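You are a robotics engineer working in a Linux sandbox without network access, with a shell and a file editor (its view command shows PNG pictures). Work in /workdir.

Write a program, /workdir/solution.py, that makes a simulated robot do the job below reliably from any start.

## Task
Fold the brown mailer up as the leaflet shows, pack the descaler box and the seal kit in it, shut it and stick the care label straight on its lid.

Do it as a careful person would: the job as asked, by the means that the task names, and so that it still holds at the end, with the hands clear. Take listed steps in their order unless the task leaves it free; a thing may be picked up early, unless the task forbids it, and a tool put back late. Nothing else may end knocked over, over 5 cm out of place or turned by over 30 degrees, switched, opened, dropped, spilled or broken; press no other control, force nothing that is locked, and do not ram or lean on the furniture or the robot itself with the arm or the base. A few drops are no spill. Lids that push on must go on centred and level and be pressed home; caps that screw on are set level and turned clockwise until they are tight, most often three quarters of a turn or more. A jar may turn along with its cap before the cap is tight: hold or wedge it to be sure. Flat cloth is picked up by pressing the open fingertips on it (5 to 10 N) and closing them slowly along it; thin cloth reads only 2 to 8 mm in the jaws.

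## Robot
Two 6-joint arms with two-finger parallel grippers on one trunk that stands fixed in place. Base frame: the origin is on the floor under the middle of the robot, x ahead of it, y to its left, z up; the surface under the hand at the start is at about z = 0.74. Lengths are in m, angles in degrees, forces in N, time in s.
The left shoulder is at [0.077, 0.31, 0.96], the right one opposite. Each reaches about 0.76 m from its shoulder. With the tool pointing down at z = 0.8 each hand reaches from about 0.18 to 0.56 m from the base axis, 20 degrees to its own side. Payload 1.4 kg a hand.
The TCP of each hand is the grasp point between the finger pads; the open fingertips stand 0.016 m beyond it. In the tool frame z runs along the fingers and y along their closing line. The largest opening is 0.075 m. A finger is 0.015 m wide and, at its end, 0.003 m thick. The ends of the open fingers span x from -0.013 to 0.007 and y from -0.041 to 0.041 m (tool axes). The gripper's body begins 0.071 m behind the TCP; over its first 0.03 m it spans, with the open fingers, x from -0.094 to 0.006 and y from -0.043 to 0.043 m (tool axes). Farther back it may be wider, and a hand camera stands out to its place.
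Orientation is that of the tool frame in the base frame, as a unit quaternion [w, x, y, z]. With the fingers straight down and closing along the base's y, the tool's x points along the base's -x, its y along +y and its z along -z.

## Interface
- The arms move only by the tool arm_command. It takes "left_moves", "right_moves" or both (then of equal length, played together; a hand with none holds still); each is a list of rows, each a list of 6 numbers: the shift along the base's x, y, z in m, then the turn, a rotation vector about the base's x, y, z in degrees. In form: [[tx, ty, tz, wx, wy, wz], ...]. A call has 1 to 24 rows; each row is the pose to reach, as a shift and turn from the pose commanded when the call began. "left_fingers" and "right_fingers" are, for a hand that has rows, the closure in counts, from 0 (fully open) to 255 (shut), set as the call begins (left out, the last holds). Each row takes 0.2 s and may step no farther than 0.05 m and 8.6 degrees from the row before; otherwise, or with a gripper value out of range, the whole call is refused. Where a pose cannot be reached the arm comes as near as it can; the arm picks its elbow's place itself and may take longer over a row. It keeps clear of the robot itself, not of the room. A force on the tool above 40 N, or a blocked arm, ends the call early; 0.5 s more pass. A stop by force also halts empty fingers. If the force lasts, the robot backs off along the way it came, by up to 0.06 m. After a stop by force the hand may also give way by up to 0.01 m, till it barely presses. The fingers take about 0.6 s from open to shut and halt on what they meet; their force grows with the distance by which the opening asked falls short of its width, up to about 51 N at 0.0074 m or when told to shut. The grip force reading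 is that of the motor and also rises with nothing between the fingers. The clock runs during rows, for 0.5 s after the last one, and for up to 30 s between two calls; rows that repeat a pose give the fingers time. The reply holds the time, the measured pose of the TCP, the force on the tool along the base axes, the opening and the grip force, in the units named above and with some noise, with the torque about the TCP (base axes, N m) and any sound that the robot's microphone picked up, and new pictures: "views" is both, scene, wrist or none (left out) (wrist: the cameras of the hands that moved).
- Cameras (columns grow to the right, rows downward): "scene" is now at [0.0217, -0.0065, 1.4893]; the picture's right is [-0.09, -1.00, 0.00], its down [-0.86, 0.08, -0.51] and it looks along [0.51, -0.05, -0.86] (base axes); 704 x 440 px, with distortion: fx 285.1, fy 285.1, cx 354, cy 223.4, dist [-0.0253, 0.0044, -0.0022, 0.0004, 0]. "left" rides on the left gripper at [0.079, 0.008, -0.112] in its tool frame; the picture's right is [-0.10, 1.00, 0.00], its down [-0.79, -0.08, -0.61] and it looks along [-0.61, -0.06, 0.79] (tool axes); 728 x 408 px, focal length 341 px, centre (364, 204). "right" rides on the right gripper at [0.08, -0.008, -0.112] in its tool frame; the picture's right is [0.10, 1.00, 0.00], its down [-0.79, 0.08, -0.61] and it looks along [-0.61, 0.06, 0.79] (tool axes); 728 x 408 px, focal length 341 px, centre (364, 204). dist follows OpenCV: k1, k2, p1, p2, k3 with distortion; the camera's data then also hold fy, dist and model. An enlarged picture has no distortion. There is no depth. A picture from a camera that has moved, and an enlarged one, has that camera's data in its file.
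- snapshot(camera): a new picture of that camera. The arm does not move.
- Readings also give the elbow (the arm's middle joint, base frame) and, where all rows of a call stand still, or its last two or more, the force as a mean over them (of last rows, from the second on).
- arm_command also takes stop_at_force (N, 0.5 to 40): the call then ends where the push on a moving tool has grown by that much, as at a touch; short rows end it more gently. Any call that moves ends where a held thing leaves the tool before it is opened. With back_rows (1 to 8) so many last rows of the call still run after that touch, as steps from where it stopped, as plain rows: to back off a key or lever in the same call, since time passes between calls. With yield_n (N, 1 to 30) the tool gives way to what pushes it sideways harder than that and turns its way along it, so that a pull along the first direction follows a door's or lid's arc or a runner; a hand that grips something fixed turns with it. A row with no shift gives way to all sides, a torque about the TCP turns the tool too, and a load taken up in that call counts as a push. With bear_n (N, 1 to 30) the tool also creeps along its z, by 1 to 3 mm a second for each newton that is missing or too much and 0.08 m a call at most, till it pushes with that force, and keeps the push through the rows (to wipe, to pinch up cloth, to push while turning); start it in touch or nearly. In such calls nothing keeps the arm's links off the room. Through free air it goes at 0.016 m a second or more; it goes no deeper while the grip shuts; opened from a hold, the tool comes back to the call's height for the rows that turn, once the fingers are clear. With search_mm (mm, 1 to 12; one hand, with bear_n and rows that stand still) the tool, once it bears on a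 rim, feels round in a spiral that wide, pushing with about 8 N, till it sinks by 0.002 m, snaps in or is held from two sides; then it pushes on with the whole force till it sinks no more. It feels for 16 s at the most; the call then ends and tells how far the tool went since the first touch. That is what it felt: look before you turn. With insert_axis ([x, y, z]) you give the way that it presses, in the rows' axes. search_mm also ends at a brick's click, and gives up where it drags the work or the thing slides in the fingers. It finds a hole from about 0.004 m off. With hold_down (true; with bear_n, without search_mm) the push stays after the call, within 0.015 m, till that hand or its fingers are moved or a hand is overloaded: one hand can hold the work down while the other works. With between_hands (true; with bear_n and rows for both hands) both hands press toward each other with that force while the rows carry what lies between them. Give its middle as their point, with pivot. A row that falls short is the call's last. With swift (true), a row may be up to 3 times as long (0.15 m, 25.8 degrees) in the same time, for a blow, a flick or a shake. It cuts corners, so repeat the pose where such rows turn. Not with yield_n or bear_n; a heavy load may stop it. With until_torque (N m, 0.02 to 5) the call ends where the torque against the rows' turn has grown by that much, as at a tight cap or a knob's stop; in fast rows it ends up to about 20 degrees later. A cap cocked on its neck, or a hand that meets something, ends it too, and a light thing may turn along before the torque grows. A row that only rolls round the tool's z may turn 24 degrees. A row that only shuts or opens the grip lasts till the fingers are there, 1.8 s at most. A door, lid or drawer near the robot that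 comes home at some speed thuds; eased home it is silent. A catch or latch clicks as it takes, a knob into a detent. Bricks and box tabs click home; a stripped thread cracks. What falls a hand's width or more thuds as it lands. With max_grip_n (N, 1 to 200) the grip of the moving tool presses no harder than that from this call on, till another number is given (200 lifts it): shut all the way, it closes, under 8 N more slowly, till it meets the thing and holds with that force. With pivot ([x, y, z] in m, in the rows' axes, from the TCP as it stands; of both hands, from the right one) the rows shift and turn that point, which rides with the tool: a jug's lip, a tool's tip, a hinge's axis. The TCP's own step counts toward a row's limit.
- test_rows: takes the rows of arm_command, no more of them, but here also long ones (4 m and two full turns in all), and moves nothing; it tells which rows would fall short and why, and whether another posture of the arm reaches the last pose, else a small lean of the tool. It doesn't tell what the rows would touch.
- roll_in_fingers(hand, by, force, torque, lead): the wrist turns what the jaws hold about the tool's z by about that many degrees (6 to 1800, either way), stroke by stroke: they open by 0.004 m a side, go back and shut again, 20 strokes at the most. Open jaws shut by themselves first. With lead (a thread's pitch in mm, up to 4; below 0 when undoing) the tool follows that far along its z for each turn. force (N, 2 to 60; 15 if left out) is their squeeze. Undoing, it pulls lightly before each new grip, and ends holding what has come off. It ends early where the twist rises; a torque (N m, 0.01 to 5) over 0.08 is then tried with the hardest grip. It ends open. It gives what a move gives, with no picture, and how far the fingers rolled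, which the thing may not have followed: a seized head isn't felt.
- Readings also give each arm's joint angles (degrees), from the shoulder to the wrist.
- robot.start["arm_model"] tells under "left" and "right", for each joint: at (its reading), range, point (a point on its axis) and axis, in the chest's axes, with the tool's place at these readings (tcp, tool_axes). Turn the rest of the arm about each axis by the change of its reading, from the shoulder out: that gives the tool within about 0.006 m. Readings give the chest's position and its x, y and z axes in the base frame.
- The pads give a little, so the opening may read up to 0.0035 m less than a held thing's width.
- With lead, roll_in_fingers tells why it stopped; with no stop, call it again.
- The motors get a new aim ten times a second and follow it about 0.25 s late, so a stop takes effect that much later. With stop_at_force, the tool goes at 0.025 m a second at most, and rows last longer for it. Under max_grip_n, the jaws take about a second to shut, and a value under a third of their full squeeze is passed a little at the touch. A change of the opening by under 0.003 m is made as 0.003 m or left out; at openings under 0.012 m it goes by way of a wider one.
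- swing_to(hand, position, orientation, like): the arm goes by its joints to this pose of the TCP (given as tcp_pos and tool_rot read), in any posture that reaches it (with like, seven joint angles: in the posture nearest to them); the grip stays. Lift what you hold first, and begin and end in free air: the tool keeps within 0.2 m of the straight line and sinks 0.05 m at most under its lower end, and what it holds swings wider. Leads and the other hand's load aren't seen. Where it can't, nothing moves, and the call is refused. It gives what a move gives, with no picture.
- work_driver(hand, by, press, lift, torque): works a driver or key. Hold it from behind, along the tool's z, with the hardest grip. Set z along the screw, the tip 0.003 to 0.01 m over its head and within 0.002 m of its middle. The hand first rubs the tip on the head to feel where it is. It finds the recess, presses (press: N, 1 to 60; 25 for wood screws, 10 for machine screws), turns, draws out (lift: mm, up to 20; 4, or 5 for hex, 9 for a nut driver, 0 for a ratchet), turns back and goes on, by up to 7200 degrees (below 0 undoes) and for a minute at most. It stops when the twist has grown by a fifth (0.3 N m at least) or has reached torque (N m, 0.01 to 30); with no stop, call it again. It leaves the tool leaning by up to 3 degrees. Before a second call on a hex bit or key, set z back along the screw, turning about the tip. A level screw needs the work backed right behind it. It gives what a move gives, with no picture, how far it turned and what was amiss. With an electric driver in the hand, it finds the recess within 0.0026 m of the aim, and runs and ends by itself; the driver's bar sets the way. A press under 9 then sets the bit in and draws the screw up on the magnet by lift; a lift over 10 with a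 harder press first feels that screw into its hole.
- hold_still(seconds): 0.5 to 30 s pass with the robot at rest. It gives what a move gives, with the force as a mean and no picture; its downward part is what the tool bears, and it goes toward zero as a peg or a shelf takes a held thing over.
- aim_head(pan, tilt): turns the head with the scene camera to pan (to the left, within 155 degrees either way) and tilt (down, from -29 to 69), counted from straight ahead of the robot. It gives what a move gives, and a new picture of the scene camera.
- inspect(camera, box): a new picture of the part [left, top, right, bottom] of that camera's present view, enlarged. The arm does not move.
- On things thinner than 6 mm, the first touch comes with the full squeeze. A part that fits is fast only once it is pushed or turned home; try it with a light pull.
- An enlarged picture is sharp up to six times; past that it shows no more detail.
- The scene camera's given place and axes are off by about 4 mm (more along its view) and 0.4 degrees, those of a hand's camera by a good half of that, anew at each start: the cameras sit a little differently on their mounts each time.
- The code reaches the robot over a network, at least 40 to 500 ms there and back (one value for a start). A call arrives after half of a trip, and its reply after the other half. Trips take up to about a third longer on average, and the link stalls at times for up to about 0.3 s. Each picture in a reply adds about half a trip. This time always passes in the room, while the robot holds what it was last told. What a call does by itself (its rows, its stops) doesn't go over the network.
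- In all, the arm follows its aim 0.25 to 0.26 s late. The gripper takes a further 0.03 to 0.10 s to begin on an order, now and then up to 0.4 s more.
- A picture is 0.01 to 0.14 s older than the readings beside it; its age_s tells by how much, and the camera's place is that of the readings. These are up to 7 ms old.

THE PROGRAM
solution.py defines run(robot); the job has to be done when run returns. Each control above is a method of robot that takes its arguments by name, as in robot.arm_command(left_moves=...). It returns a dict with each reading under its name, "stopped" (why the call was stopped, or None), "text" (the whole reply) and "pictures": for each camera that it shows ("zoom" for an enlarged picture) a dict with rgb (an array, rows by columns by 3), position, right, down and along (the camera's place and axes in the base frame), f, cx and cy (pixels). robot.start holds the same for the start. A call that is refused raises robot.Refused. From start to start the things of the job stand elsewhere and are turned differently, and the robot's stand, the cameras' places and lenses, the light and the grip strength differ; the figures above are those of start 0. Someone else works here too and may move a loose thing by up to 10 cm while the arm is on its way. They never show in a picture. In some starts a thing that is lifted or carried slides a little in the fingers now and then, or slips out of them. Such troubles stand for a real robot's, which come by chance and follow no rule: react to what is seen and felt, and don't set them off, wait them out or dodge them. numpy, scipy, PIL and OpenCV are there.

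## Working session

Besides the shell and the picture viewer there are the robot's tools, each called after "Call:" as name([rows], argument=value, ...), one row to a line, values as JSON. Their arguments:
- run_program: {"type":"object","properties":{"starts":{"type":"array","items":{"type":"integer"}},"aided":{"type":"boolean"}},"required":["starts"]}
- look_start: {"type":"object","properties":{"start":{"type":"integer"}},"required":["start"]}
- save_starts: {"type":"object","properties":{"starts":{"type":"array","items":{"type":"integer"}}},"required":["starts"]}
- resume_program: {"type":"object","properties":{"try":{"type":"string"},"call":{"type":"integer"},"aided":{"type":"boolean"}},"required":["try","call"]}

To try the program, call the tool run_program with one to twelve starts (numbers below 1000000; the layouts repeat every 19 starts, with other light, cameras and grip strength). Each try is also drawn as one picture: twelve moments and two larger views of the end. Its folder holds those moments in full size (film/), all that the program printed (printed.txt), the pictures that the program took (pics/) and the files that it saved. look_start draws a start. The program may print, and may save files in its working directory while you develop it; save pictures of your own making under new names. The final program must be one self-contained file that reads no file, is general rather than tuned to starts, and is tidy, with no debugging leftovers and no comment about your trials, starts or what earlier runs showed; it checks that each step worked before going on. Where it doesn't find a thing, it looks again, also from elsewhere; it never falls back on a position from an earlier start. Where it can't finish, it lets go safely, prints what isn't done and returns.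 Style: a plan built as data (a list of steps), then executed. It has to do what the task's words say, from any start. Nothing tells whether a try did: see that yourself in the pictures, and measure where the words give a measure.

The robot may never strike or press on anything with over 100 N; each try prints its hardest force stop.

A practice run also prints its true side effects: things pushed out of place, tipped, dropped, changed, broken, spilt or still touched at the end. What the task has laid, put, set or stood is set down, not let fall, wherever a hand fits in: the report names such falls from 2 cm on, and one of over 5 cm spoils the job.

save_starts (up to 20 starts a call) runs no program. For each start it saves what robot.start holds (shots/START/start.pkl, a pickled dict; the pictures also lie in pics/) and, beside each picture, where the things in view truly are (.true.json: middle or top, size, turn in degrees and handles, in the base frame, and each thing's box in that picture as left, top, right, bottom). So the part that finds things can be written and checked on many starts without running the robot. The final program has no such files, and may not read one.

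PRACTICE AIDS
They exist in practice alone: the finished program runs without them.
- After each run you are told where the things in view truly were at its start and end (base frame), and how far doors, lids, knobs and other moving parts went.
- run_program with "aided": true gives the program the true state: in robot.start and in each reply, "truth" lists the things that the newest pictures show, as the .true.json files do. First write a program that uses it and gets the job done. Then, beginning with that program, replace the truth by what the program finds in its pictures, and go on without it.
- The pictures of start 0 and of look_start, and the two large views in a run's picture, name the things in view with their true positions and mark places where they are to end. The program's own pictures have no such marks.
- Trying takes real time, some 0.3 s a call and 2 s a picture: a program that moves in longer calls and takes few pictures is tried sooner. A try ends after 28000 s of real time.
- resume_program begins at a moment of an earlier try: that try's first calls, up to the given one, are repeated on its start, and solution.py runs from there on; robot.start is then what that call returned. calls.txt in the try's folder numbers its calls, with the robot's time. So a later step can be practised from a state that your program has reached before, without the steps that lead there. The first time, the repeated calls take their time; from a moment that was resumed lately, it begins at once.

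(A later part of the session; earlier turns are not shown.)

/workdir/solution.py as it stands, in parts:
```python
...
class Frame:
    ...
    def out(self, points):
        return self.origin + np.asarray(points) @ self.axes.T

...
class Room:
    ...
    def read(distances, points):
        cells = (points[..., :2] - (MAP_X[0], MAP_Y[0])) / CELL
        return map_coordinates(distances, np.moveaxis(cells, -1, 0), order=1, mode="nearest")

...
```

Call:
run_program(starts=[212,227,209,210,216,220,222,224], aided=true)

```text
start 212: the program ran to its end; ended at 1093 s after 457 calls; force stops 0; side effects: none; picture: runs/097_start212/film.png
truly, at the start (base frame, m): brown mailer middle [0.454, -0.038, 0.741], turned -109.0 degrees; descaler box middle [0.484, 0.392, 0.757], turned -164.0 degrees; brown mailer inside top [0.458, -0.039, 0.742], turned -109.0 degrees; seal kit middle [0.51, 0.312, 0.757], turned -159.0 degrees; care label middle [0.539, -0.341, 0.815], turned -83.0 degrees; brown mailer left front ear middle [0.417, 0.079, 0.741], turned to -0.0 degrees (shut 90.0, open 0.0); brown mailer left inner wall middle [0.51, 0.125, 0.741], turned to -0.0 degrees (shut 90.0, open 0.0); brown mailer left wall top middle [0.5, 0.096, 0.741], turned to -0.0 degrees (shut 90.0, open 0.0); care set board middle [0.497, 0.352, 0.744], turned -162.0 degrees; brown mailer left outer wall middle [0.49, 0.066, 0.741], turned to -0.0 degrees (shut 90.0, open 0.0); brown mailer front wall middle [0.383, -0.013, 0.741], turned to 0.0 degrees (shut 90.0, open 0.0); brown mailer right inner wall middle [0.398, -0.2, 0.741], turned to -0.0 degrees (shut 90.0, open 0.0); brown mailer right wall top middle [0.408, -0.171, 0.741], turned to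 -0.0 degrees (shut 90.0, open 0.0); brown mailer left back ear middle [0.555, 0.031, 0.741], turned to 0.0 degrees (shut 90.0, open 0.0); label feeder middle [0.598, -0.334, 0.777], turned -83.0 degrees; brown mailer right outer wall middle [0.418, -0.141, 0.741], turned to -0.0 degrees (shut 90.0, open 0.0)
truly, at the end (base frame, m): brown mailer middle [0.435, -0.01, 0.741], turned -75.0 degrees; seal kit middle [0.43, 0.018, 0.751], turned -165.0 degrees; care label middle [0.442, -0.028, 0.799], turned -75.0 degrees; care set board middle [0.497, 0.352, 0.744], turned -162.0 degrees; trim ring middle [0.631, 0.47, 0.758], turned -90.0 degrees; label feeder middle [0.598, -0.334, 0.777], turned -83.0 degrees; trim ring middle [0.631, 0.54, 0.758], turned -90.0 degrees; panel dial rack middle [0.671, 0.505, 0.749], turned -90.0 degrees; panel dial middle [0.679, 0.47, 0.756], turned -90.0 degrees; brown mailer left wall top middle [0.414, 0.066, 0.799], turned to 91.3 degrees (shut 90.0, open 0.0); panel dial middle [0.679, 0.54, 0.756], turned -90.0 degrees
truly, parts that move: brown mailer left front ear turns from 90 (shut) to 0 (open) degrees: -0 at the start, -27.5 to 172 on the way, 89.9 at the end; brown mailer left inner wall turns from 90 (shut) to 0 (open) degrees: -0 at the start, -0 to 109.6 on the way, 88 at the end; brown mailer left wall top turns from 90 (shut) to 0 (open) degrees: -0 at the start, -0 to 99.1 on the way, 91.3 at the end; brown mailer left outer wall turns from 90 (shut) to 0 (open) degrees: -0 at the start, -0.3 to 90.8 on the way, 89.6 at the end; brown mailer front wall turns from 90 (shut) to 0 (open) degrees: 0 at the start, 0 to 153.2 on the way, 89.3 at the end; brown mailer right inner wall turns from 90 (shut) to 0 (open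) degrees: -0 at the start, -0 to 111.1 on the way, 87 at the end; brown mailer right wall top turns from 90 (shut) to 0 (open) degrees: -0 at the start, -0 to 102.6 on the way, 92.2 at the end; brown mailer left back ear turns from 90 (shut) to 0 (open) degrees: 0 at the start, -13.4 to 166.7 on the way, 90 at the end
el on  #446 [432.6  -3.7 -73.9] e[-2.4  6.3  0.1] s0.96 
  label [0.  1.6 0. ] -0.5 60 0.68
  #454 [433.   -5.4 -73.9] e[-2.   4.6  1.1] s0.96 
  label [-1.9  1.5  0. ] -0.5 60 0.68

[35] take the hands awayMOVED
  #415 brown mailer [44. -3.  0.] near 95 in stick the label on the lid
  #415 descaler box [53. -1.  0.] near 64 in stick the label on the lid
  #415 seal kit [35. -3.  0.] near 69 in stick the label on the lid

=====================================================================================================================================================================================================================================================================================================================================================================================================================================================================================================================================================================================================================================================================================================================================================================================================================================================================================================================================================================================================================================================================================================================================================================================================================================================================================================================================================================================================================================================================================================================================================================================================================================================================================================================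=======================================================================================================================================================================================================================================================
 DONE calls 457 real 601 sim 1093.0 clicks 2 retries [] box [435. -10. -75.] seal [-28.   2.  11.] y-90 t0 desc [31.  4. 11.] y-88 t0 care [19.  2. 59.] y0 t3 rlw=97 llw=97

start 227: the program ran to its end; ended at 1160 s after 477 calls; force stops 0; side effects: none; picture: runs/097_start227/film.png
truly, at the start (base frame, m): brown mailer middle [0.341, -0.009, 0.741], turned -100.0 degrees; descaler box middle [0.336, 0.233, 0.759], turned 49.0 degrees; brown mailer inside top [0.345, -0.009, 0.742], turned -100.0 degrees; seal kit middle [0.27, 0.285, 0.758], turned 54.0 degrees; care label middle [0.313, -0.463, 0.815], turned -55.0 degrees; brown mailer right outer wall middle [0.321, -0.117, 0.741], turned to -0.0 degrees (shut 90.0, open 0.0); brown mailer left inner wall middle [0.372, 0.16, 0.741], turned to -0.0 degrees (shut 90.0, open 0.0); brown mailer right wall top middle [0.316, -0.148, 0.741], turned to 0.0 degrees (shut 90.0, open 0.0); brown mailer left wall top middle [0.366, 0.13, 0.741], turned to -0.1 degrees (shut 90.0, open 0.0); brown mailer right front ear middle [0.251, -0.092, 0.741], turned to -0.0 degrees (shut 90.0, open 0.0); brown mailer right inner wall middle [0.31, -0.178, 0.741], turned to 0.0 degrees (shut 90.0, open 0.0); care set board middle [0.303, 0.259, 0.745], turned 52.0 degrees; brown mailer right back ear middle [0.395, -0.118, 0.741], turned to -0.0 degrees (shut 90.0, open 0.0); brown mailer left outer wall middle [0.361, 0.1, 0.741], turned to -0.0 degrees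 (shut 90.0, open 0.0); brown mailer left front ear middle [0.287, 0.101, 0.741], turned to 0.0 degrees (shut 90.0, open 0.0); brown mailer front wall middle [0.268, 0.005, 0.741], turned to 0.1 degrees (shut 90.0, open 0.0)
truly, at the end (base frame, m): brown mailer middle [0.398, -0.034, 0.741], turned -77.0 degrees; seal kit middle [0.395, -0.007, 0.751], turned 13.0 degrees; care label middle [0.405, -0.052, 0.798], turned -75.0 degrees; label feeder middle [0.362, -0.428, 0.777], turned -55.0 degrees; care set board middle [0.278, 0.279, 0.744], turned 52.0 degrees; trim ring middle [0.481, 0.44, 0.758], turned -90.0 degrees; trim ring middle [0.481, 0.37, 0.758], turned -90.0 degrees; panel dial middle [0.529, 0.44, 0.756], turned -90.0 degrees; panel dial rack middle [0.521, 0.405, 0.749], turned -90.0 degrees; panel dial middle [0.529, 0.37, 0.756], turned -90.0 degrees; display bezel middle [0.569, 0.405, 0.753], turned -90.0 degrees; fascia middle [0.641, 0.5, 0.76], turned -90.0 degrees; brown mailer right front ear middle [0.391, -0.116, 0.768], turned to 89.9 degrees (shut 90.0, open 0.0); brown mailer right wall top middle [0.417, -0.111, 0.799], turned to 94.5 degrees (shut 90.0, open 0.0); brown mailer right outer wall middle [0.417, -0.113, 0.77], turned to 89.6 degrees (shut 90.0, open 0.0); brown mailer right inner wall middle [0.416, -0.108, 0.77], turned to 84.8 degrees (shut 90.0, open 0.0)
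truly, parts that move: brown mailer right outer wall turns from 90 (shut) to 0 (open) degrees: -0 at the start, -0.1 to 90.5 on the way, 89.6 at the end; brown mailer left inner wall turns from 90 (shut) to 0 (open) degrees: -0 at the start, -0 to 110.6 on the way, 84.3 at the end; brown mailer right wall top turns from 90 (shut) to 0 (open) degrees: 0 at the start, 0 to 102.7 on the way, 94.5 at the end; brown mailer left wall top turns from 90 (shut) to 0 (open) degrees: -0.1 at the start, -0.1 to 101.9 on the way, 94.9 at the end; brown mailer right front ear turns from 90 (shut) to 0 (open) degrees: -0 at the start, -28.7 to 169.9 on the way, 89.9 at the end; brown mailer right inner wall turns from 90 (shut) to 0 (open) degrees: 0 at the start, 0 to 110.4 on the way, 84.8 at the end; brown mailer right back ear turns from 90 (shut) to 0 (open) degrees: -0 at the start, -27.6 to 169.4 on the way, 90 at the end; brown mailer left outer wall turns from 90 (shut) to 0 (open) degrees: -0 at the start, -0.4 to 90.5 on the way, 89.6 at the end
 clear the board out of the way
  #47 seal kit [-25.  20.  -1.] near 138 in clear the board out of the way
  #47 care set board [-25.  20.  -1.] near 97 in clear the board out of the way
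  #435 brown mailer [27.  2.  0.] near 93 in stick the label on the lid
  #435 descaler box [37.  3.  0.] near 64 in stick the label on the lid
  #435 seal kit [20.  1.  0.] near 66 in stick the label on the lid

============================================================================================================================================================================================================================================================================================================================================================================================================================================================================================================================================================================================================================================================================================================================================================================================================================================================================================================================================================================================================================================================================================================================================================================================================================================================================================================================================================================================================================================================================================================================================================================================================================================================================================================================================================================================================================================================================================================================================================================
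 DONE calls 477 real 648 sim 1160.2 clicks 2 retries [] box [398. -34. -77.] seal [-27.   3.  11.] y90 t0 desc [33.  4. 11.] y90 t0 care [19.  3. 58.] y2 t3 llw=98 lwt=95 liw=84 rwt=94 riw=85 rlw=98

start 209: the program ran to its end; ended at 1371 s after 560 calls; force stops 0; side effects: none; picture: runs/097_start209/film.png
truly, at the start (base frame, m): brown mailer middle [0.326, -0.061, 0.741], turned -56.0 degrees; descaler box middle [0.409, 0.203, 0.757], turned -75.0 degrees; brown mailer inside top [0.329, -0.058, 0.742], turned -56.0 degrees; seal kit middle [0.489, 0.228, 0.757], turned -70.0 degrees; care label middle [0.295, -0.404, 0.815], turned -91.0 degrees; brown mailer right front ear middle [0.32, -0.183, 0.741], turned to -0.0 degrees (shut 90.0, open 0.0); brown mailer front wall middle [0.264, -0.102, 0.741], turned to 0.0 degrees (shut 90.0, open 0.0); brown mailer right outer wall middle [0.387, -0.152, 0.741], turned to -0.0 degrees (shut 90.0, open 0.0); brown mailer right wall top middle [0.405, -0.178, 0.741], turned to -0.0 degrees (shut 90.0, open 0.0); brown mailer right inner wall middle [0.422, -0.203, 0.741], turned to -0.0 degrees (shut 90.0, open 0.0); brown mailer right back ear middle [0.441, -0.101, 0.741], turned to 0.0 degrees (shut 90.0, open 0.0); brown mailer left front ear middle [0.21, -0.02, 0.741], turned to -0.0 degrees (shut 90.0, open 0.0); brown mailer back wall middle [0.388, -0.019, 0.741], turned to -0.0 degrees (shut 90.0, open 0.0); brown mailer left outer wall middle [0.264, 0.03, 0.741], turned to -0.0 degrees (shut 90.0, open 0.0); trim ring middle [0.481, 0.44, 0.758], turned -90.0 degrees; trim ring middle [0.481, 0.37, 0.758], turned -90.0 degrees
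truly, at the end (base frame, m): brown mailer middle [0.386, -0.055, 0.741], turned -77.0 degrees; seal kit middle [0.38, -0.027, 0.751], turned 13.0 degrees; care label middle [0.394, -0.073, 0.798], turned -77.0 degrees; label feeder middle [0.355, -0.405, 0.777], turned -91.0 degrees; trim ring middle [0.481, 0.44, 0.758], turned -90.0 degrees; trim ring middle [0.481, 0.37, 0.758], turned -90.0 degrees; panel dial middle [0.529, 0.44, 0.756], turned -90.0 degrees; panel dial rack middle [0.521, 0.405, 0.749], turned -90.0 degrees; panel dial middle [0.529, 0.37, 0.756], turned -90.0 degrees; care set board middle [0.44, 0.244, 0.744], turned -73.0 degrees; display bezel middle [0.569, 0.405, 0.753], turned -90.0 degrees; brown mailer right wall top middle [0.403, -0.131, 0.799], turned to 94.8 degrees (shut 90.0, open 0.0); brown mailer right front ear middle [0.377, -0.137, 0.768], turned to 90.0 degrees (shut 90.0, open 0.0); brown mailer right outer wall middle [0.403, -0.134, 0.77], turned to 89.6 degrees (shut 90.0, open 0.0); brown mailer right inner wall middle [0.402, -0.129, 0.77], turned to 84.5 degrees (shut 90.0, open 0.0); fascia middle [0.641, 0.5, 0.76], turned -90.0 degrees
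truly, parts that move: brown mailer right front ear turns from 90 (shut) to 0 (open) degrees: -0 at the start, -33.6 to 171.7 on the way, 90 at the end; brown mailer front wall turns from 90 (shut) to 0 (open) degrees: 0 at the start, 0 to 154.8 on the way, 89.3 at the end; brown mailer right outer wall turns from 90 (shut) to 0 (open) degrees: -0 at the start, -0.4 to 90.5 on the way, 89.6 at the end; brown mailer right wall top turns from 90 (shut) to 0 (open) degrees: -0 at the start, -0 to 102.9 on the way, 94.8 at the end; brown mailer right inner wall turns from 90 (shut) to 0 (open) degrees: -0 at the start, -0 to 110.9 on the way, 84.5 at the end; brown mailer right back ear turns from 90 (shut) to 0 (open) degrees: 0 at the start, -15.4 to 166.4 on the way, 90 at the end; brown mailer left front ear turns from 90 (shut) to 0 (open) degrees: -0 at the start, -33.7 to 172 on the way, 89.9 at the end; brown mailer back wall turns from 90 (shut) to 0 (open) degrees: -0 at the start, -0 to 148.2 on the way, 91.1 at the end
 the way
  #178 brown mailer [-4. -7.  0.] near 135 in pry up the left side flap
  #293 brown mailer [-4. 12.  0.] near 127 in make room for folding the walls
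  #519 brown mailer [14.  1.  0.] near 96 in stick the label on the lid
  #519 descaler box [19.  2.  0.] near 69 in stick the label on the lid
  #519 seal kit [9. 1. 0.] near 66 in stick the label on the lid

============================================================================================================================================================================================================================================================================================================================================================================================================================================================================================================================================================================================================================================================================================================================================================================================================================================================================================================================================================================================================================================================================================================================================================================================================================================================================================================================================================================================================================================================================================================================================================================================================================================================================================================================================================================================================================================================================================================================================================================
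 DONE calls 560 real 756 sim 1370.7 clicks 2 retries ['174 pry up the left side flap'] box [386. -55. -77.] seal [-29.   0.  11.] y90 t0 desc [29. -2. 11.] y89 t0 care [19.  4. 58.] y0 t3 rwt=95 riw=84 lwt=96 rlw=98 liw=84 llw=98

start 210: the program ran to its end; ended at 1238 s after 474 calls; force stops 0; side effects: none; picture: runs/097_start210/film.png
truly, at the start (base frame, m): brown mailer middle [0.408, -0.038, 0.741], turned -104.0 degrees; descaler box middle [0.562, 0.267, 0.757], turned 16.0 degrees; brown mailer inside top [0.412, -0.039, 0.742], turned -104.0 degrees; seal kit middle [0.535, 0.347, 0.757], turned 21.0 degrees; care label middle [0.431, -0.333, 0.815], turned -98.0 degrees; brown mailer right front ear middle [0.314, -0.116, 0.741], turned to -0.0 degrees (shut 90.0, open 0.0); brown mailer right outer wall middle [0.382, -0.145, 0.741], turned to -0.0 degrees (shut 90.0, open 0.0); brown mailer right wall top middle [0.375, -0.176, 0.741], turned to -0.0 degrees (shut 90.0, open 0.0); brown mailer right inner wall middle [0.368, -0.205, 0.741], turned to -0.0 degrees (shut 90.0, open 0.0); brown mailer front wall middle [0.336, -0.021, 0.741], turned to 0.0 degrees (shut 90.0, open 0.0); brown mailer right back ear middle [0.456, -0.151, 0.741], turned to 0.0 degrees (shut 90.0, open 0.0); brown mailer back wall middle [0.481, -0.056, 0.741], turned to -0.0 degrees (shut 90.0, open 0.0); brown mailer left front ear middle [0.36, 0.074, 0.741], turned to -0.0 degrees (shut 90.0, open 0.0); brown mailer right lid wing middle [0.531, -0.165, 0.741], turned to 0.0 degrees (shut 90.0, open 0.0); brown mailer left outer wall middle [0.434, 0.069, 0.741], turned to -0.0 degrees (shut 90.0, open 0.0); label feeder middle [0.491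, -0.342, 0.777], turned -98.0 degrees
truly, at the end (base frame, m): brown mailer middle [0.401, 0.002, 0.741], turned -79.0 degrees; seal kit middle [0.401, 0.028, 0.751], turned 10.0 degrees; care label middle [0.404, -0.017, 0.798], turned -79.0 degrees; label feeder middle [0.491, -0.342, 0.777], turned -98.0 degrees; trim ring middle [0.581, 0.47, 0.758], turned -90.0 degrees; trim ring middle [0.581, 0.54, 0.758], turned -90.0 degrees; care set board middle [0.548, 0.307, 0.744], turned 19.0 degrees; panel dial rack middle [0.621, 0.505, 0.749], turned -90.0 degrees; panel dial middle [0.629, 0.47, 0.756], turned -90.0 degrees; panel dial middle [0.629, 0.54, 0.756], turned -90.0 degrees; brown mailer left wall top middle [0.386, 0.079, 0.799], turned to 92.5 degrees (shut 90.0, open 0.0); display bezel middle [0.669, 0.505, 0.753], turned -90.0 degrees; brown mailer right front ear middle [0.391, -0.08, 0.768], turned to 89.9 degrees (shut 90.0, open 0.0); brown mailer right wall top middle [0.417, -0.075, 0.799], turned to 89.6 degrees (shut 90.0, open 0.0); brown mailer left outer wall middle [0.385, 0.081, 0.77], turned to 89.6 degrees (shut 90.0, open 0.0); brown mailer left front ear middle [0.36, 0.074, 0.768], turned to 89.9 degrees (shut 90.0, open 0.0)
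truly, parts that move: brown mailer right front ear turns from 90 (shut) to 0 (open) degrees: -0 at the start, -27.5 to 171.6 on the way, 89.9 at the end; brown mailer right outer wall turns from 90 (shut) to 0 (open) degrees: -0 at the start, -0.2 to 90.5 on the way, 89.6 at the end; brown mailer right wall top turns from 90 (shut) to 0 (open) degrees: -0 at the start, -0.4 to 102.6 on the way, 89.6 at the end; brown mailer right inner wall turns from 90 (shut) to 0 (open) degrees: -0 at the start, -0.3 to 110.7 on the way, 89.7 at the end; brown mailer front wall turns from 90 (shut) to 0 (open) degrees: 0 at the start, 0 to 153.3 on the way, 89.3 at the end; brown mailer right back ear turns from 90 (shut) to 0 (open) degrees: 0 at the start, -27.5 to 167.9 on the way, 90 at the end; brown mailer back wall turns from 90 (shut) to 0 (open) degrees: -0 at the start, -0 to 153 on the way, 91.1 at the end; brown mailer left front ear turns from 90 (shut) to 0 (open) degrees: -0 at the start, -27.5 to 172 on the way, 89.9 at the end
41.  0.] near 76 in turn the right lid wing forward
  #381 descaler box [-10.  39.   0.] near 105 in turn the right lid wing forward
  #381 seal kit [-7. 38.  0.] near 56 in turn the right lid wing forward
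  #432 brown mailer [ 37. -22.   0.] near 97 in stick the label on the lid
  #432 descaler box [ 50. -19.   0.] near 65 in stick the label on the lid
  #432 seal kit [ 27. -20.   0.] near 71 in stick the label on the lid

============================================================================================================================================================================================================================================================================================================================================================================================================================================================================================================================================================================================================================================================================================================================================================================================================================================================================================================================================================================================================================================================================================================================================================================================================================================================================================================================================================================================================================================================================================================================================================================================================================================================================================================================================================================================================================================================================================================================================================================
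 DONE calls 474 real 676 sim 1238.2 clicks 2 retries [] box [401.   2. -79.] seal [-26.   5.  11.] y89 t0 desc [36.  5. 11.] y91 t0 care [19. -1. 58.] y0 t3 rlw=98 llw=98

start 216: the program ran to its end; ended at 1178 s after 481 calls; force stops 0; side effects: none; picture: runs/097_start216/film.png
truly, at the start (base frame, m): brown mailer middle [0.383, -0.033, 0.741], turned -57.0 degrees; descaler box middle [0.499, 0.327, 0.757], turned 82.0 degrees; brown mailer inside top [0.387, -0.031, 0.742], turned -57.0 degrees; seal kit middle [0.415, 0.335, 0.757], turned 88.0 degrees; care label middle [0.389, -0.364, 0.815], turned -62.0 degrees; brown mailer front wall middle [0.321, -0.074, 0.741], turned to 0.0 degrees (shut 90.0, open 0.0); brown mailer right front ear middle [0.376, -0.155, 0.741], turned to -0.0 degrees (shut 90.0, open 0.0); brown mailer left front ear middle [0.268, 0.009, 0.741], turned to -0.0 degrees (shut 90.0, open 0.0); brown mailer right outer wall middle [0.444, -0.125, 0.741], turned to -0.0 degrees (shut 90.0, open 0.0); brown mailer left outer wall middle [0.323, 0.059, 0.741], turned to -0.0 degrees (shut 90.0, open 0.0); brown mailer right wall top middle [0.461, -0.151, 0.741], turned to -0.0 degrees (shut 90.0, open 0.0); brown mailer back wall middle [0.446, 0.008, 0.741], turned to -0.0 degrees (shut 90.0, open 0.0); brown mailer left inner wall middle [0.289, 0.11, 0.741], turned to -0.0 degrees (shut 90.0, open 0.0); brown mailer left wall top middle [0.306, 0.085, 0.741], turned to -0.0 degrees (shut 90.0, open 0.0); brown mailer right back ear middle [0.499, -0.075, 0.741], turned to 0.0 degrees (shut 90.0, open 0.0); brown mailer right inner wall middle [0.478, -0.177, 0.741], turned to -0.0 degrees (shut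 90.0, open 0.0)
truly, at the end (base frame, m): brown mailer middle [0.444, -0.014, 0.741], turned -76.0 degrees; seal kit middle [0.44, 0.014, 0.751], turned 12.0 degrees; care label middle [0.452, -0.032, 0.799], turned -77.0 degrees; label feeder middle [0.442, -0.336, 0.777], turned -62.0 degrees; care set board middle [0.457, 0.331, 0.744], turned 85.0 degrees; trim ring middle [0.581, 0.47, 0.758], turned -90.0 degrees; trim ring middle [0.581, 0.54, 0.758], turned -90.0 degrees; panel dial rack middle [0.621, 0.505, 0.749], turned -90.0 degrees; panel dial middle [0.629, 0.47, 0.756], turned -90.0 degrees; panel dial middle [0.629, 0.54, 0.756], turned -90.0 degrees; display bezel middle [0.669, 0.505, 0.753], turned -90.0 degrees
truly, parts that move: brown mailer front wall turns from 90 (shut) to 0 (open) degrees: 0 at the start, 0 to 152.5 on the way, 89.3 at the end; brown mailer right front ear turns from 90 (shut) to 0 (open) degrees: -0 at the start, -27.4 to 172 on the way, 89.9 at the end; brown mailer left front ear turns from 90 (shut) to 0 (open) degrees: -0 at the start, -27.4 to 171.3 on the way, 89.9 at the end; brown mailer right outer wall turns from 90 (shut) to 0 (open) degrees: -0 at the start, -0.3 to 90.5 on the way, 89.6 at the end; brown mailer left outer wall turns from 90 (shut) to 0 (open) degrees: -0 at the start, -0.4 to 91 on the way, 89.6 at the end; brown mailer right wall top turns from 90 (shut) to 0 (open) degrees: -0 at the start, -0 to 103.1 on the way, 93.6 at the end; brown mailer back wall turns from 90 (shut) to 0 (open) degrees: -0 at the start, -0 to 146.2 on the way, 91.1 at the end; brown mailer left inner wall turns from 90 (shut) to 0 (open) degrees: -0 at the start, -0 to 108.7 on the way, 84.4 at the end
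] e[ 1.   3.1 -0.8] s0.94 
  label [-1.2  2.8  0. ] -0.9 60 0.65

[35] take the hands awayMOVED
  #208 brown mailer [ 39. -27.   0.] near 128 in make room for folding the walls
  #440 brown mailer [ 38. -17.   0.] near 95 in stick the label on the lid
  #440 descaler box [ 50. -17.   0.] near 63 in stick the label on the lid
  #440 seal kit [ 26. -16.   0.] near 67 in stick the label on the lid

============================================================================================================================================================================================================================================================================================================================================================================================================================================================================================================================================================================================================================================================================================================================================================================================================================================================================================================================================================================================================================================================================================================================================================================================================================================================================================================================================================================================================================================================================================================================================================================================================================================================================================================================================================================================================================================================================================================================================================================
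 DONE calls 481 real 659 sim 1177.8 clicks 2 retries [] box [444. -14. -76.] seal [-28.   3.  11.] y88 t0 desc [31.  1. 11.] y89 t0 care [19.  3. 59.] y-1 t3 llw=98 lwt=95 liw=84 rwt=94 riw=86 rlw=98

start 220: the program ran to its end; ended at 1285 s after 506 calls; force stops 0; side effects: none; picture: runs/097_start220/film.png
truly, at the start (base frame, m): brown mailer middle [0.279, 0.106, 0.741], turned -106.0 degrees; descaler box middle [0.337, 0.342, 0.758], turned -89.0 degrees; brown mailer inside top [0.283, 0.105, 0.742], turned -106.0 degrees; seal kit middle [0.421, 0.347, 0.758], turned -84.0 degrees; care label middle [0.308, -0.315, 0.815], turned -71.0 degrees; brown mailer right wall top middle [0.241, -0.03, 0.741], turned to -0.0 degrees (shut 90.0, open 0.0); brown mailer right outer wall middle [0.249, 0.001, 0.741], turned to -0.0 degrees (shut 90.0, open 0.0); brown mailer right back ear middle [0.323, -0.008, 0.741], turned to -0.0 degrees (shut 90.0, open 0.0); brown mailer right inner wall middle [0.232, -0.059, 0.741], turned to -0.0 degrees (shut 90.0, open 0.0); brown mailer left inner wall middle [0.326, 0.272, 0.741], turned to -0.0 degrees (shut 90.0, open 0.0); care set board middle [0.379, 0.344, 0.745], turned -87.0 degrees; brown mailer left wall top middle [0.318, 0.242, 0.741], turned to -0.1 degrees (shut 90.0, open 0.0); brown mailer right front ear middle [0.182, 0.032, 0.741], turned to 0.0 degrees (shut 90.0, open 0.0); brown mailer left outer wall middle [0.309, 0.212, 0.741], turned to 0.0 degrees (shut 90.0, open 0.0); brown mailer left front ear middle [0.236, 0.221, 0.741], turned to -0.0 degrees (shut 90.0, open 0.0); brown mailer right lid wing middle [0.397, -0.025, 0.741], turned to -0.0 degrees (shut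 90.0, open 0.0)
truly, at the end (base frame, m): brown mailer middle [0.422, 0.036, 0.741], turned -73.0 degrees; seal kit middle [0.413, 0.062, 0.751], turned 17.0 degrees; care label middle [0.429, 0.018, 0.798], turned -74.0 degrees; care set board middle [0.386, 0.354, 0.744], turned -77.0 degrees; label feeder middle [0.365, -0.296, 0.777], turned -71.0 degrees; trim ring middle [0.481, 0.52, 0.758], turned -90.0 degrees; trim ring middle [0.481, 0.59, 0.758], turned -90.0 degrees; panel dial middle [0.529, 0.52, 0.756], turned -90.0 degrees; panel dial rack middle [0.521, 0.555, 0.749], turned -90.0 degrees; panel dial middle [0.529, 0.59, 0.756], turned -90.0 degrees; display bezel middle [0.569, 0.555, 0.753], turned -90.0 degrees; brown mailer left wall top middle [0.399, 0.111, 0.799], turned to 92.8 degrees (shut 90.0, open 0.0); brown mailer left outer wall middle [0.398, 0.114, 0.77], turned to 89.6 degrees (shut 90.0, open 0.0); brown mailer left front ear middle [0.374, 0.103, 0.768], turned to 89.8 degrees (shut 90.0, open 0.0); brown mailer left inner wall middle [0.4, 0.109, 0.771], turned to 86.5 degrees (shut 90.0, open 0.0); brown mailer left lid wing middle [0.402, 0.103, 0.776], turned to 98.1 degrees (shut 90.0, open 0.0)
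truly, parts that move: brown mailer right wall top turns from 90 (shut) to 0 (open) degrees: -0 at the start, -0 to 102.8 on the way, 88.9 at the end; brown mailer right outer wall turns from 90 (shut) to 0 (open) degrees: -0 at the start, -0.6 to 90.5 on the way, 89.6 at the end; brown mailer right back ear turns from 90 (shut) to 0 (open) degrees: -0 at the start, -26.9 to 162.4 on the way, 89.8 at the end; brown mailer right inner wall turns from 90 (shut) to 0 (open) degrees: -0 at the start, -0 to 103.5 on the way, 90.4 at the end; brown mailer left inner wall turns from 90 (shut) to 0 (open) degrees: -0 at the start, -0 to 109.5 on the way, 86.5 at the end; brown mailer left wall top turns from 90 (shut) to 0 (open) degrees: -0.1 at the start, -0.1 to 93.6 on the way, 92.8 at the end; brown mailer right front ear turns from 90 (shut) to 0 (open) degrees: 0 at the start, -21.9 to 171.2 on the way, 89.9 at the end; brown mailer left outer wall turns from 90 (shut) to 0 (open) degrees: 0 at the start, -0.6 to 90.5 on the way, 89.6 at the end
nk to where both hands reach it
  #66 care set board [ 10. -15.  -1.] near 182 in slide the blank to where both hands reach it
  #244 brown mailer [44.  8.  0.] near 133 in make room for folding the walls
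  #465 brown mailer [ 38. -22.   0.] near 95 in stick the label on the lid
  #465 descaler box [ 51. -20.   0.] near 62 in stick the label on the lid
  #465 seal kit [ 27. -24.   0.] near 67 in stick the label on the lid

============================================================================================================================================================================================================================================================================================================================================================================================================================================================================================================================================================================================================================================================================================================================================================================================================================================================================================================================================================================================================================================================================================================================================================================================================================================================================================================================================================================================================================================================================================================================================================================================================================================================================================================================================================================================================================================================================================================================================================================
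 DONE calls 506 real 684 sim 1284.7 clicks 2 retries [] box [422.  36. -73.] seal [-27.  -1.  11.] y90 t0 desc [34.  1. 11.] y92 t0 care [19.  1. 58.] y-1 t3 llw=98 rlw=97

start 222: the program ran to its end; ended at 1434 s after 510 calls; force stops 0; side effects: none; picture: runs/097_start222/film.png
truly, at the start (base frame, m): brown mailer middle [0.328, -0.147, 0.741], turned -115.0 degrees; descaler box middle [0.488, 0.153, 0.757], turned 42.0 degrees; brown mailer inside top [0.331, -0.149, 0.742], turned -115.0 degrees; seal kit middle [0.429, 0.213, 0.757], turned 47.0 degrees; care label middle [0.475, -0.423, 0.815], turned -80.0 degrees; brown mailer left front ear middle [0.303, -0.027, 0.741], turned to -0.0 degrees (shut 90.0, open 0.0); brown mailer left wall top middle [0.388, -0.019, 0.741], turned to -0.0 degrees (shut 90.0, open 0.0); brown mailer left inner wall middle [0.401, 0.008, 0.741], turned to -0.0 degrees (shut 90.0, open 0.0); brown mailer left outer wall middle [0.375, -0.048, 0.741], turned to -0.0 degrees (shut 90.0, open 0.0); brown mailer front wall middle [0.26, -0.115, 0.741], turned to 0.0 degrees (shut 90.0, open 0.0); brown mailer right front ear middle [0.22, -0.205, 0.741], turned to -0.0 degrees (shut 90.0, open 0.0); brown mailer right outer wall middle [0.281, -0.247, 0.741], turned to -0.0 degrees (shut 90.0, open 0.0); brown mailer left back ear middle [0.436, -0.09, 0.741], turned to 0.0 degrees (shut 90.0, open 0.0); brown mailer back wall middle [0.396, -0.179, 0.741], turned to -0.0 degrees (shut 90.0, open 0.0); brown mailer right wall top middle [0.267, -0.275, 0.741], turned to -0.0 degrees (shut 90.0, open 0.0); brown mailer right back ear middle [0.352, -0.267, 0.741], turned to 0.0 degrees (shut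 90.0, open 0.0)
truly, at the end (base frame, m): brown mailer middle [0.393, -0.07, 0.741], turned -78.0 degrees; seal kit middle [0.388, -0.042, 0.751], turned 12.0 degrees; care label middle [0.4, -0.089, 0.799], turned -79.0 degrees; label feeder middle [0.534, -0.413, 0.777], turned -80.0 degrees; trim ring middle [0.531, 0.39, 0.758], turned -90.0 degrees; trim ring middle [0.531, 0.32, 0.758], turned -90.0 degrees; panel dial middle [0.579, 0.39, 0.756], turned -90.0 degrees; panel dial rack middle [0.571, 0.355, 0.749], turned -90.0 degrees; brown mailer right front ear middle [0.384, -0.152, 0.768], turned to 89.9 degrees (shut 90.0, open 0.0); brown mailer right wall top middle [0.41, -0.147, 0.799], turned to 94.7 degrees (shut 90.0, open 0.0); panel dial middle [0.579, 0.32, 0.756], turned -90.0 degrees; brown mailer right outer wall middle [0.41, -0.149, 0.77], turned to 89.6 degrees (shut 90.0, open 0.0); brown mailer right inner wall middle [0.409, -0.144, 0.77], turned to 84.6 degrees (shut 90.0, open 0.0); care set board middle [0.458, 0.183, 0.744], turned 45.0 degrees; brown mailer right lid wing middle [0.408, -0.138, 0.776], turned to 98.9 degrees (shut 90.0, open 0.0); display bezel middle [0.619, 0.355, 0.753], turned -90.0 degrees
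truly, parts that move: brown mailer left front ear turns from 90 (shut) to 0 (open) degrees: -0 at the start, -39.7 to 172 on the way, 89.9 at the end; brown mailer left wall top turns from 90 (shut) to 0 (open) degrees: -0 at the start, -0 to 99.5 on the way, 94.9 at the end; brown mailer left inner wall turns from 90 (shut) to 0 (open) degrees: -0 at the start, -0 to 110.4 on the way, 84.4 at the end; brown mailer left outer wall turns from 90 (shut) to 0 (open) degrees: -0 at the start, -0.4 to 90.4 on the way, 89.6 at the end; brown mailer front wall turns from 90 (shut) to 0 (open) degrees: 0 at the start, 0 to 156.3 on the way, 89.3 at the end; brown mailer right front ear turns from 90 (shut) to 0 (open) degrees: -0 at the start, -39.7 to 169.4 on the way, 89.9 at the end; brown mailer right outer wall turns from 90 (shut) to 0 (open) degrees: -0 at the start, -0.1 to 90.5 on the way, 89.6 at the end; brown mailer left back ear turns from 90 (shut) to 0 (open) degrees: 0 at the start, -30.9 to 166.4 on the way, 90 at the end
7.9] e[-3.2 -0.3  0.1] s0.95 tf=111/88
  label [-1.5  1.4  0. ] -0.6 60 0.65

[35] take the hands awayMOVED
  #251 brown mailer [10. -6.  0.] near 126 in make room for folding the walls
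  #469 brown mailer [22. 21.  0.] near 96 in stick the label on the lid
  #469 descaler box [30. 21.  0.] near 67 in stick the label on the lid
  #469 seal kit [14. 20.  0.] near 67 in stick the label on the lid

============================================================================================================================================================================================================================================================================================================================================================================================================================================================================================================================================================================================================================================================================================================================================================================================================================================================================================================================================================================================================================================================================================================================================================================================================================================================================================================================================================================================================================================================================================================================================================================================================================================================================================================================================================================================================================================================================================================================================================================
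 DONE calls 510 real 756 sim 1433.4 clicks 2 retries [] box [393. -70. -78.] seal [-28.   1.  11.] y90 t0 desc [29. -1. 11.] y90 t0 care [20.  3. 59.] y-1 t3 rwt=95 riw=85 lwt=95 liw=84 rlw=99 llw=98

start 224: the program ran to its end; ended at 1167 s after 453 calls; force stops 0; side effects: none; picture: runs/097_start224/film.png
truly, at the start (base frame, m): brown mailer middle [0.385, -0.165, 0.741], turned -69.0 degrees; descaler box middle [0.429, 0.181, 0.757], turned -11.0 degrees; brown mailer inside top [0.389, -0.163, 0.742], turned -69.0 degrees; seal kit middle [0.441, 0.264, 0.757], turned -6.0 degrees; care label middle [0.463, -0.465, 0.815], turned -91.0 degrees; brown mailer left inner wall middle [0.324, -0.004, 0.741], turned to -0.0 degrees (shut 90.0, open 0.0); brown mailer left wall top middle [0.335, -0.033, 0.741], turned to -0.0 degrees (shut 90.0, open 0.0); brown mailer left outer wall middle [0.346, -0.062, 0.741], turned to -0.0 degrees (shut 90.0, open 0.0); brown mailer right front ear middle [0.351, -0.283, 0.741], turned to -0.0 degrees (shut 90.0, open 0.0); brown mailer front wall middle [0.315, -0.191, 0.741], turned to 0.0 degrees (shut 90.0, open 0.0); brown mailer left front ear middle [0.282, -0.099, 0.741], turned to -0.0 degrees (shut 90.0, open 0.0); brown mailer right outer wall middle [0.424, -0.268, 0.741], turned to -0.0 degrees (shut 90.0, open 0.0); brown mailer right wall top middle [0.435, -0.297, 0.741], turned to -0.0 degrees (shut 90.0, open 0.0); brown mailer left back ear middle [0.419, -0.047, 0.741], turned to 0.0 degrees (shut 90.0, open 0.0); brown mailer right inner wall middle [0.446, -0.326, 0.741], turned to -0.0 degrees (shut 90.0, open 0.0); brown mailer right back ear middle [0.488, -0.231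, 0.741], turned to 0.0 degrees (shut 90.0, open 0.0)
truly, at the end (base frame, m): brown mailer middle [0.41, -0.063, 0.741], turned -78.0 degrees; seal kit middle [0.409, -0.035, 0.751], turned 12.0 degrees; care label middle [0.418, -0.081, 0.798], turned -79.0 degrees; label feeder middle [0.523, -0.467, 0.777], turned -91.0 degrees; care set board middle [0.435, 0.222, 0.744], turned -8.0 degrees; trim ring middle [0.581, 0.39, 0.758], turned -90.0 degrees; trim ring middle [0.581, 0.32, 0.758], turned -90.0 degrees; brown mailer right front ear middle [0.401, -0.145, 0.768], turned to 89.8 degrees (shut 90.0, open 0.0); brown mailer right wall top middle [0.427, -0.14, 0.799], turned to 91.6 degrees (shut 90.0, open 0.0); panel dial middle [0.629, 0.39, 0.756], turned -90.0 degrees; brown mailer right outer wall middle [0.428, -0.142, 0.77], turned to 89.6 degrees (shut 90.0, open 0.0); panel dial rack middle [0.621, 0.355, 0.749], turned -90.0 degrees; brown mailer right inner wall middle [0.427, -0.137, 0.771], turned to 87.7 degrees (shut 90.0, open 0.0); brown mailer right lid wing middle [0.426, -0.13, 0.776], turned to 97.9 degrees (shut 90.0, open 0.0); panel dial middle [0.629, 0.32, 0.756], turned -90.0 degrees
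truly, parts that move: brown mailer left inner wall turns from 90 (shut) to 0 (open) degrees: -0 at the start, -0 to 107 on the way, 84.3 at the end; brown mailer left wall top turns from 90 (shut) to 0 (open) degrees: -0 at the start, -0 to 102.6 on the way, 94.9 at the end; brown mailer left outer wall turns from 90 (shut) to 0 (open) degrees: -0 at the start, -0.3 to 90.6 on the way, 89.6 at the end; brown mailer right front ear turns from 90 (shut) to 0 (open) degrees: -0 at the start, -37.5 to 167.2 on the way, 89.8 at the end; brown mailer front wall turns from 90 (shut) to 0 (open) degrees: 0 at the start, 0 to 155.7 on the way, 89.3 at the end; brown mailer left front ear turns from 90 (shut) to 0 (open) degrees: -0 at the start, -37.5 to 168.3 on the way, 89.9 at the end; brown mailer right outer wall turns from 90 (shut) to 0 (open) degrees: -0 at the start, -0.1 to 90.5 on the way, 89.6 at the end; brown mailer right wall top turns from 90 (shut) to 0 (open) degrees: -0 at the start, -0 to 103.6 on the way, 91.6 at the end
0 60 0.62
  #450 [412.  -56.8 -77.6] e[2.  6.2 0.4] s0.94 tf=112/88
  label [-1.9  2.4  0. ] -0.9 60 0.63

[35] take the hands awayMOVED
  #334 descaler box [ 1. -9.  0.] near 49 in pack the seal kit
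  #411 brown mailer [ 3. 36.  0.] near 93 in stick the label on the lid
  #411 descaler box [13. 38.  0.] near 63 in stick the label on the lid
  #411 seal kit [-5. 36.  0.] near 67 in stick the label on the lid

============================================================================================================================================================================================================================================================================================================================================================================================================================================================================================================================================================================================================================================================================================================================================================================================================================================================================================================================================================================================================================================================================================================================================================================================================================================================================================================================================================================================================================================================================================================================================================================================================================================================================================================================================================================================================================================================================================================================================================================
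 DONE calls 453 real 638 sim 1166.4 clicks 2 retries [] box [410. -63. -78.] seal [-28.   5.  11.] y90 t0 desc [34.  6. 11.] y92 t0 care [19.  4. 58.] y-1 t3 llw=98 lwt=95 liw=84 rlw=98
```

```bash
cd /workdir; cat > scratch/t_rep.py <<'E'
# repeats per step
import glob,re,sys
for f in sorted(f for r in sys.argv[1:] for f in glob.glob(f'/workdir/runs/{r}*/printed.txt')):
    t=open(f).read(); out=[]
    for m in re.finditer(r'\[(\d+)\] (.*?)(?=\n\[\d+\] |\Z)',t,re.S):
        n,body=int(m[1]),m[2]
        if n<7: continue
        tries=re.findall(r'#\d+ \[.*?s-?[\d.]+ (.*)',body); key={7:'liw',8:'riw',9:'fw',10:'rlw',11:'bw',12:'bw',13:'rlw',15:'fw',16:'rbe',17:'rfe',18:'lbe',19:'lfe',20:'bw',27:'llw',28:'llw',29:'rlw',30:'rlw',31:'tf'}.get(n)
        vals=[x for l in tries for x in re.findall(r'\b'+key+r'=(\S+)',l)] if key else []
        if len(vals)>1: out.append(f"[{n}]{key} {' '.join(vals)}")
        if 'eased' in body: out.append(f'[{n}]eased{body.count("eased")}')
        if n in(21,22) and len(tries)>2: out.append(f'[{n}]looks{len(tries)}')
        h=[float(x) for x in re.findall(r' h(-?[\d.]+)',body)]
        if n!=32 and h and min(h)<-2.5 or n==32 and h[:-1] and min(h[:-1])<-2.5: out.append(f'[{n}]slip{min(h)}')
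    print(f.split('/')[3],' | '.join(out))
E
python3 scratch/t_rep.py 094 096 097; cp solution.py scratch/dev_097.py; cat src/[a-y]_*.py > solution.py; python3 -c "exec(open('solution.py').read())"; wc solution.py
```

```text
094_start10 [11]eased5 | [21]looks3 | [22]looks3
094_start11 [8]riw 2/1 4/2 16/6 | [11]eased3 | [21]looks3 | [22]looks3
094_start12 [8]riw 1/-0 20/6 | [21]looks3 | [22]looks3 | [29]slip-3.3
094_start2 [21]looks3 | [22]looks3
094_start3 [9]fw 0/-0 1/-0 0/-0 1/-0 1/-0 1/-0
094_start4 [9]fw 2/1 16/17 | [21]looks3 | [22]looks3
096_start192 [21]looks3 | [22]looks3 | [29]rlw 57/54 57/54
096_start193 
096_start195 [21]looks3 | [22]looks3
096_start196 [21]looks3 | [22]looks3
096_start198 [9]fw 0/0 3/14 23/24 | [21]looks3 | [22]looks3
096_start199 [21]looks3 | [22]looks3 | [29]slip-3.8 | [30]slip-4.0
096_start204 [21]looks3 | [22]looks3
096_start208 [21]looks3 | [22]looks3
097_start209 [7]liw 1/0 1/1 3/2 21/14 | [9]fw 0/0 17/19 | [21]looks3 | [22]looks3 | [30]slip-3.8
097_start210 [8]riw 1/-0 19/10 | [21]looks3 | [22]looks3
097_start212 [21]looks3 | [22]looks3
097_start216 [21]looks3 | [22]looks3 | [29]slip-3.0
097_start220 [8]riw 6/2 13/4 | [11]eased4 | [21]looks3 | [22]looks3
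097_start222 [21]looks3 | [22]looks3
097_start224 [21]looks3 | [22]looks3
097_start227 [21]looks3 | [22]looks3
  2115  12758 106249 solution.py
```

Call:
run_program(starts=[1005,1006])

```text
start 1005: the program ran to its end; ended at 1184 s after 481 calls; force stops 0; side effects: none; picture: runs/098_start1005/film.png
truly, at the start (base frame, m): brown mailer middle [0.433, 0.087, 0.741], turned -122.0 degrees; descaler box middle [0.391, 0.391, 0.757], turned -149.0 degrees; brown mailer inside top [0.437, 0.085, 0.742], turned -122.0 degrees; seal kit middle [0.438, 0.321, 0.757], turned -144.0 degrees; care label middle [0.471, -0.325, 0.815], turned -95.0 degrees; brown mailer right inner wall middle [0.342, -0.059, 0.741], turned to -0.0 degrees (shut 90.0, open 0.0); brown mailer right wall top middle [0.359, -0.033, 0.741], turned to -0.0 degrees (shut 90.0, open 0.0); brown mailer right outer wall middle [0.375, -0.007, 0.741], turned to -0.0 degrees (shut 90.0, open 0.0); brown mailer right front ear middle [0.319, 0.042, 0.741], turned to -0.0 degrees (shut 90.0, open 0.0); brown mailer right back ear middle [0.444, -0.035, 0.741], turned to 0.0 degrees (shut 90.0, open 0.0); brown mailer right lid wing middle [0.511, -0.072, 0.741], turned to 0.0 degrees (shut 90.0, open 0.0); brown mailer left front ear middle [0.423, 0.209, 0.741], turned to -0.0 degrees (shut 90.0, open 0.0); brown mailer front wall middle [0.37, 0.126, 0.741], turned to 0.0 degrees (shut 90.0, open 0.0); care set board middle [0.414, 0.356, 0.744], turned -146.0 degrees; brown mailer back wall middle [0.497, 0.047, 0.741], turned to -0.0 degrees (shut 90.0, open 0.0); brown mailer left outer wall middle [0.492, 0.18, 0.741], turned to -0.0 degrees (shut 90.0, open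 0.0)
truly, at the end (base frame, m): brown mailer middle [0.439, -0.004, 0.741], turned -72.0 degrees; seal kit middle [0.433, 0.022, 0.751], turned -163.0 degrees; care label middle [0.447, -0.021, 0.798], turned -73.0 degrees; care set board middle [0.414, 0.356, 0.744], turned -146.0 degrees; label feeder middle [0.531, -0.33, 0.777], turned -95.0 degrees; trim ring middle [0.581, 0.47, 0.758], turned -90.0 degrees; trim ring middle [0.581, 0.54, 0.758], turned -90.0 degrees; panel dial rack middle [0.621, 0.505, 0.749], turned -90.0 degrees; panel dial middle [0.629, 0.47, 0.756], turned -90.0 degrees; panel dial middle [0.629, 0.54, 0.756], turned -90.0 degrees; display bezel middle [0.669, 0.505, 0.753], turned -90.0 degrees; brown mailer left wall top middle [0.415, 0.071, 0.799], turned to 93.4 degrees (shut 90.0, open 0.0)
truly, parts that move: brown mailer right inner wall turns from 90 (shut) to 0 (open) degrees: -0 at the start, -0 to 111.8 on the way, 84.4 at the end; brown mailer right wall top turns from 90 (shut) to 0 (open) degrees: -0 at the start, -0 to 102.2 on the way, 94.9 at the end; brown mailer right outer wall turns from 90 (shut) to 0 (open) degrees: -0 at the start, -0.2 to 90.6 on the way, 89.6 at the end; brown mailer right front ear turns from 90 (shut) to 0 (open) degrees: -0 at the start, -27.5 to 172 on the way, 89.9 at the end; brown mailer right back ear turns from 90 (shut) to 0 (open) degrees: 0 at the start, -27.5 to 169.1 on the way, 90 at the end; brown mailer right lid wing turns from 90 (shut) to 0 (open) degrees: 0 at the start, -38 to 172 on the way, 97.9 at the end; brown mailer left front ear turns from 90 (shut) to 0 (open) degrees: -0 at the start, -27.5 to 167.7 on the way, 89.8 at the end; brown mailer front wall turns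 from 90 (shut) to 0 (open) degrees: 0 at the start, 0 to 153.1 on the way, 89.3 at the end
The mailer is folded, packed, shut and labelled.

start 1006: the program ran to its end; ended at 1202 s after 498 calls; force stops 0; side effects: none; picture: runs/098_start1006/film.png
truly, at the start (base frame, m): brown mailer middle [0.341, -0.009, 0.741], turned -100.0 degrees; descaler box middle [0.336, 0.233, 0.759], turned 49.0 degrees; brown mailer inside top [0.345, -0.009, 0.742], turned -100.0 degrees; seal kit middle [0.27, 0.285, 0.758], turned 54.0 degrees; brown mailer right outer wall middle [0.321, -0.117, 0.741], turned to -0.0 degrees (shut 90.0, open 0.0); brown mailer left front ear middle [0.287, 0.101, 0.741], turned to 0.0 degrees (shut 90.0, open 0.0); brown mailer left outer wall middle [0.361, 0.1, 0.741], turned to -0.0 degrees (shut 90.0, open 0.0); brown mailer left wall top middle [0.366, 0.13, 0.741], turned to -0.1 degrees (shut 90.0, open 0.0); brown mailer right wall top middle [0.316, -0.148, 0.741], turned to 0.0 degrees (shut 90.0, open 0.0); brown mailer right front ear middle [0.251, -0.092, 0.741], turned to -0.0 degrees (shut 90.0, open 0.0); brown mailer left inner wall middle [0.372, 0.16, 0.741], turned to -0.0 degrees (shut 90.0, open 0.0); brown mailer right back ear middle [0.395, -0.118, 0.741], turned to -0.0 degrees (shut 90.0, open 0.0); brown mailer right inner wall middle [0.31, -0.178, 0.741], turned to 0.0 degrees (shut 90.0, open 0.0); brown mailer front wall middle [0.268, 0.005, 0.741], turned to 0.1 degrees (shut 90.0, open 0.0); brown mailer back wall middle [0.415, -0.022, 0.741], turned to -0.1 degrees (shut 90.0, open 0.0); brown mailer left back ear middle [0.431, 0.075, 0.741], turned to -0.0 degrees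 (shut 90.0, open 0.0)
truly, at the end (base frame, m): brown mailer middle [0.393, -0.052, 0.741], turned -80.0 degrees; seal kit middle [0.389, -0.025, 0.751], turned 11.0 degrees; care label middle [0.397, -0.072, 0.799], turned -79.0 degrees; label feeder middle [0.362, -0.428, 0.777], turned -55.0 degrees; care set board middle [0.281, 0.276, 0.744], turned 52.0 degrees; trim ring middle [0.481, 0.44, 0.758], turned -90.0 degrees; trim ring middle [0.481, 0.37, 0.758], turned -90.0 degrees; panel dial middle [0.529, 0.44, 0.756], turned -90.0 degrees; panel dial rack middle [0.521, 0.405, 0.749], turned -90.0 degrees; panel dial middle [0.529, 0.37, 0.756], turned -90.0 degrees; display bezel middle [0.569, 0.405, 0.753], turned -90.0 degrees; brown mailer right wall top middle [0.407, -0.129, 0.799], turned to 90.1 degrees (shut 90.0, open 0.0); brown mailer right front ear middle [0.381, -0.134, 0.768], turned to 89.9 degrees (shut 90.0, open 0.0); brown mailer right outer wall middle [0.408, -0.132, 0.77], turned to 89.6 degrees (shut 90.0, open 0.0); fascia middle [0.641, 0.5, 0.76], turned -90.0 degrees; brown mailer right inner wall middle [0.407, -0.127, 0.771], turned to 89.1 degrees (shut 90.0, open 0.0)
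truly, parts that move: brown mailer right outer wall turns from 90 (shut) to 0 (open) degrees: -0 at the start, -0.2 to 90.5 on the way, 89.6 at the end; brown mailer left front ear turns from 90 (shut) to 0 (open) degrees: 0 at the start, -27.9 to 172 on the way, 89.9 at the end; brown mailer left outer wall turns from 90 (shut) to 0 (open) degrees: -0 at the start, -0.3 to 90.5 on the way, 89.6 at the end; brown mailer left wall top turns from 90 (shut) to 0 (open) degrees: -0.1 at the start, -0.1 to 95.5 on the way, 94.4 at the end; brown mailer right wall top turns from 90 (shut) to 0 (open) degrees: 0 at the start, 0 to 101.9 on the way, 90.1 at the end; brown mailer right front ear turns from 90 (shut) to 0 (open) degrees: -0 at the start, -27.8 to 171.4 on the way, 89.9 at the end; brown mailer left inner wall turns from 90 (shut) to 0 (open) degrees: -0 at the start, -0 to 110.5 on the way, 84.9 at the end; brown mailer right back ear turns from 90 (shut) to 0 (open) degrees: -0 at the start, -28.4 to 167.9 on the way, 90 at the end
The mailer is folded, packed, shut and labelled.
```

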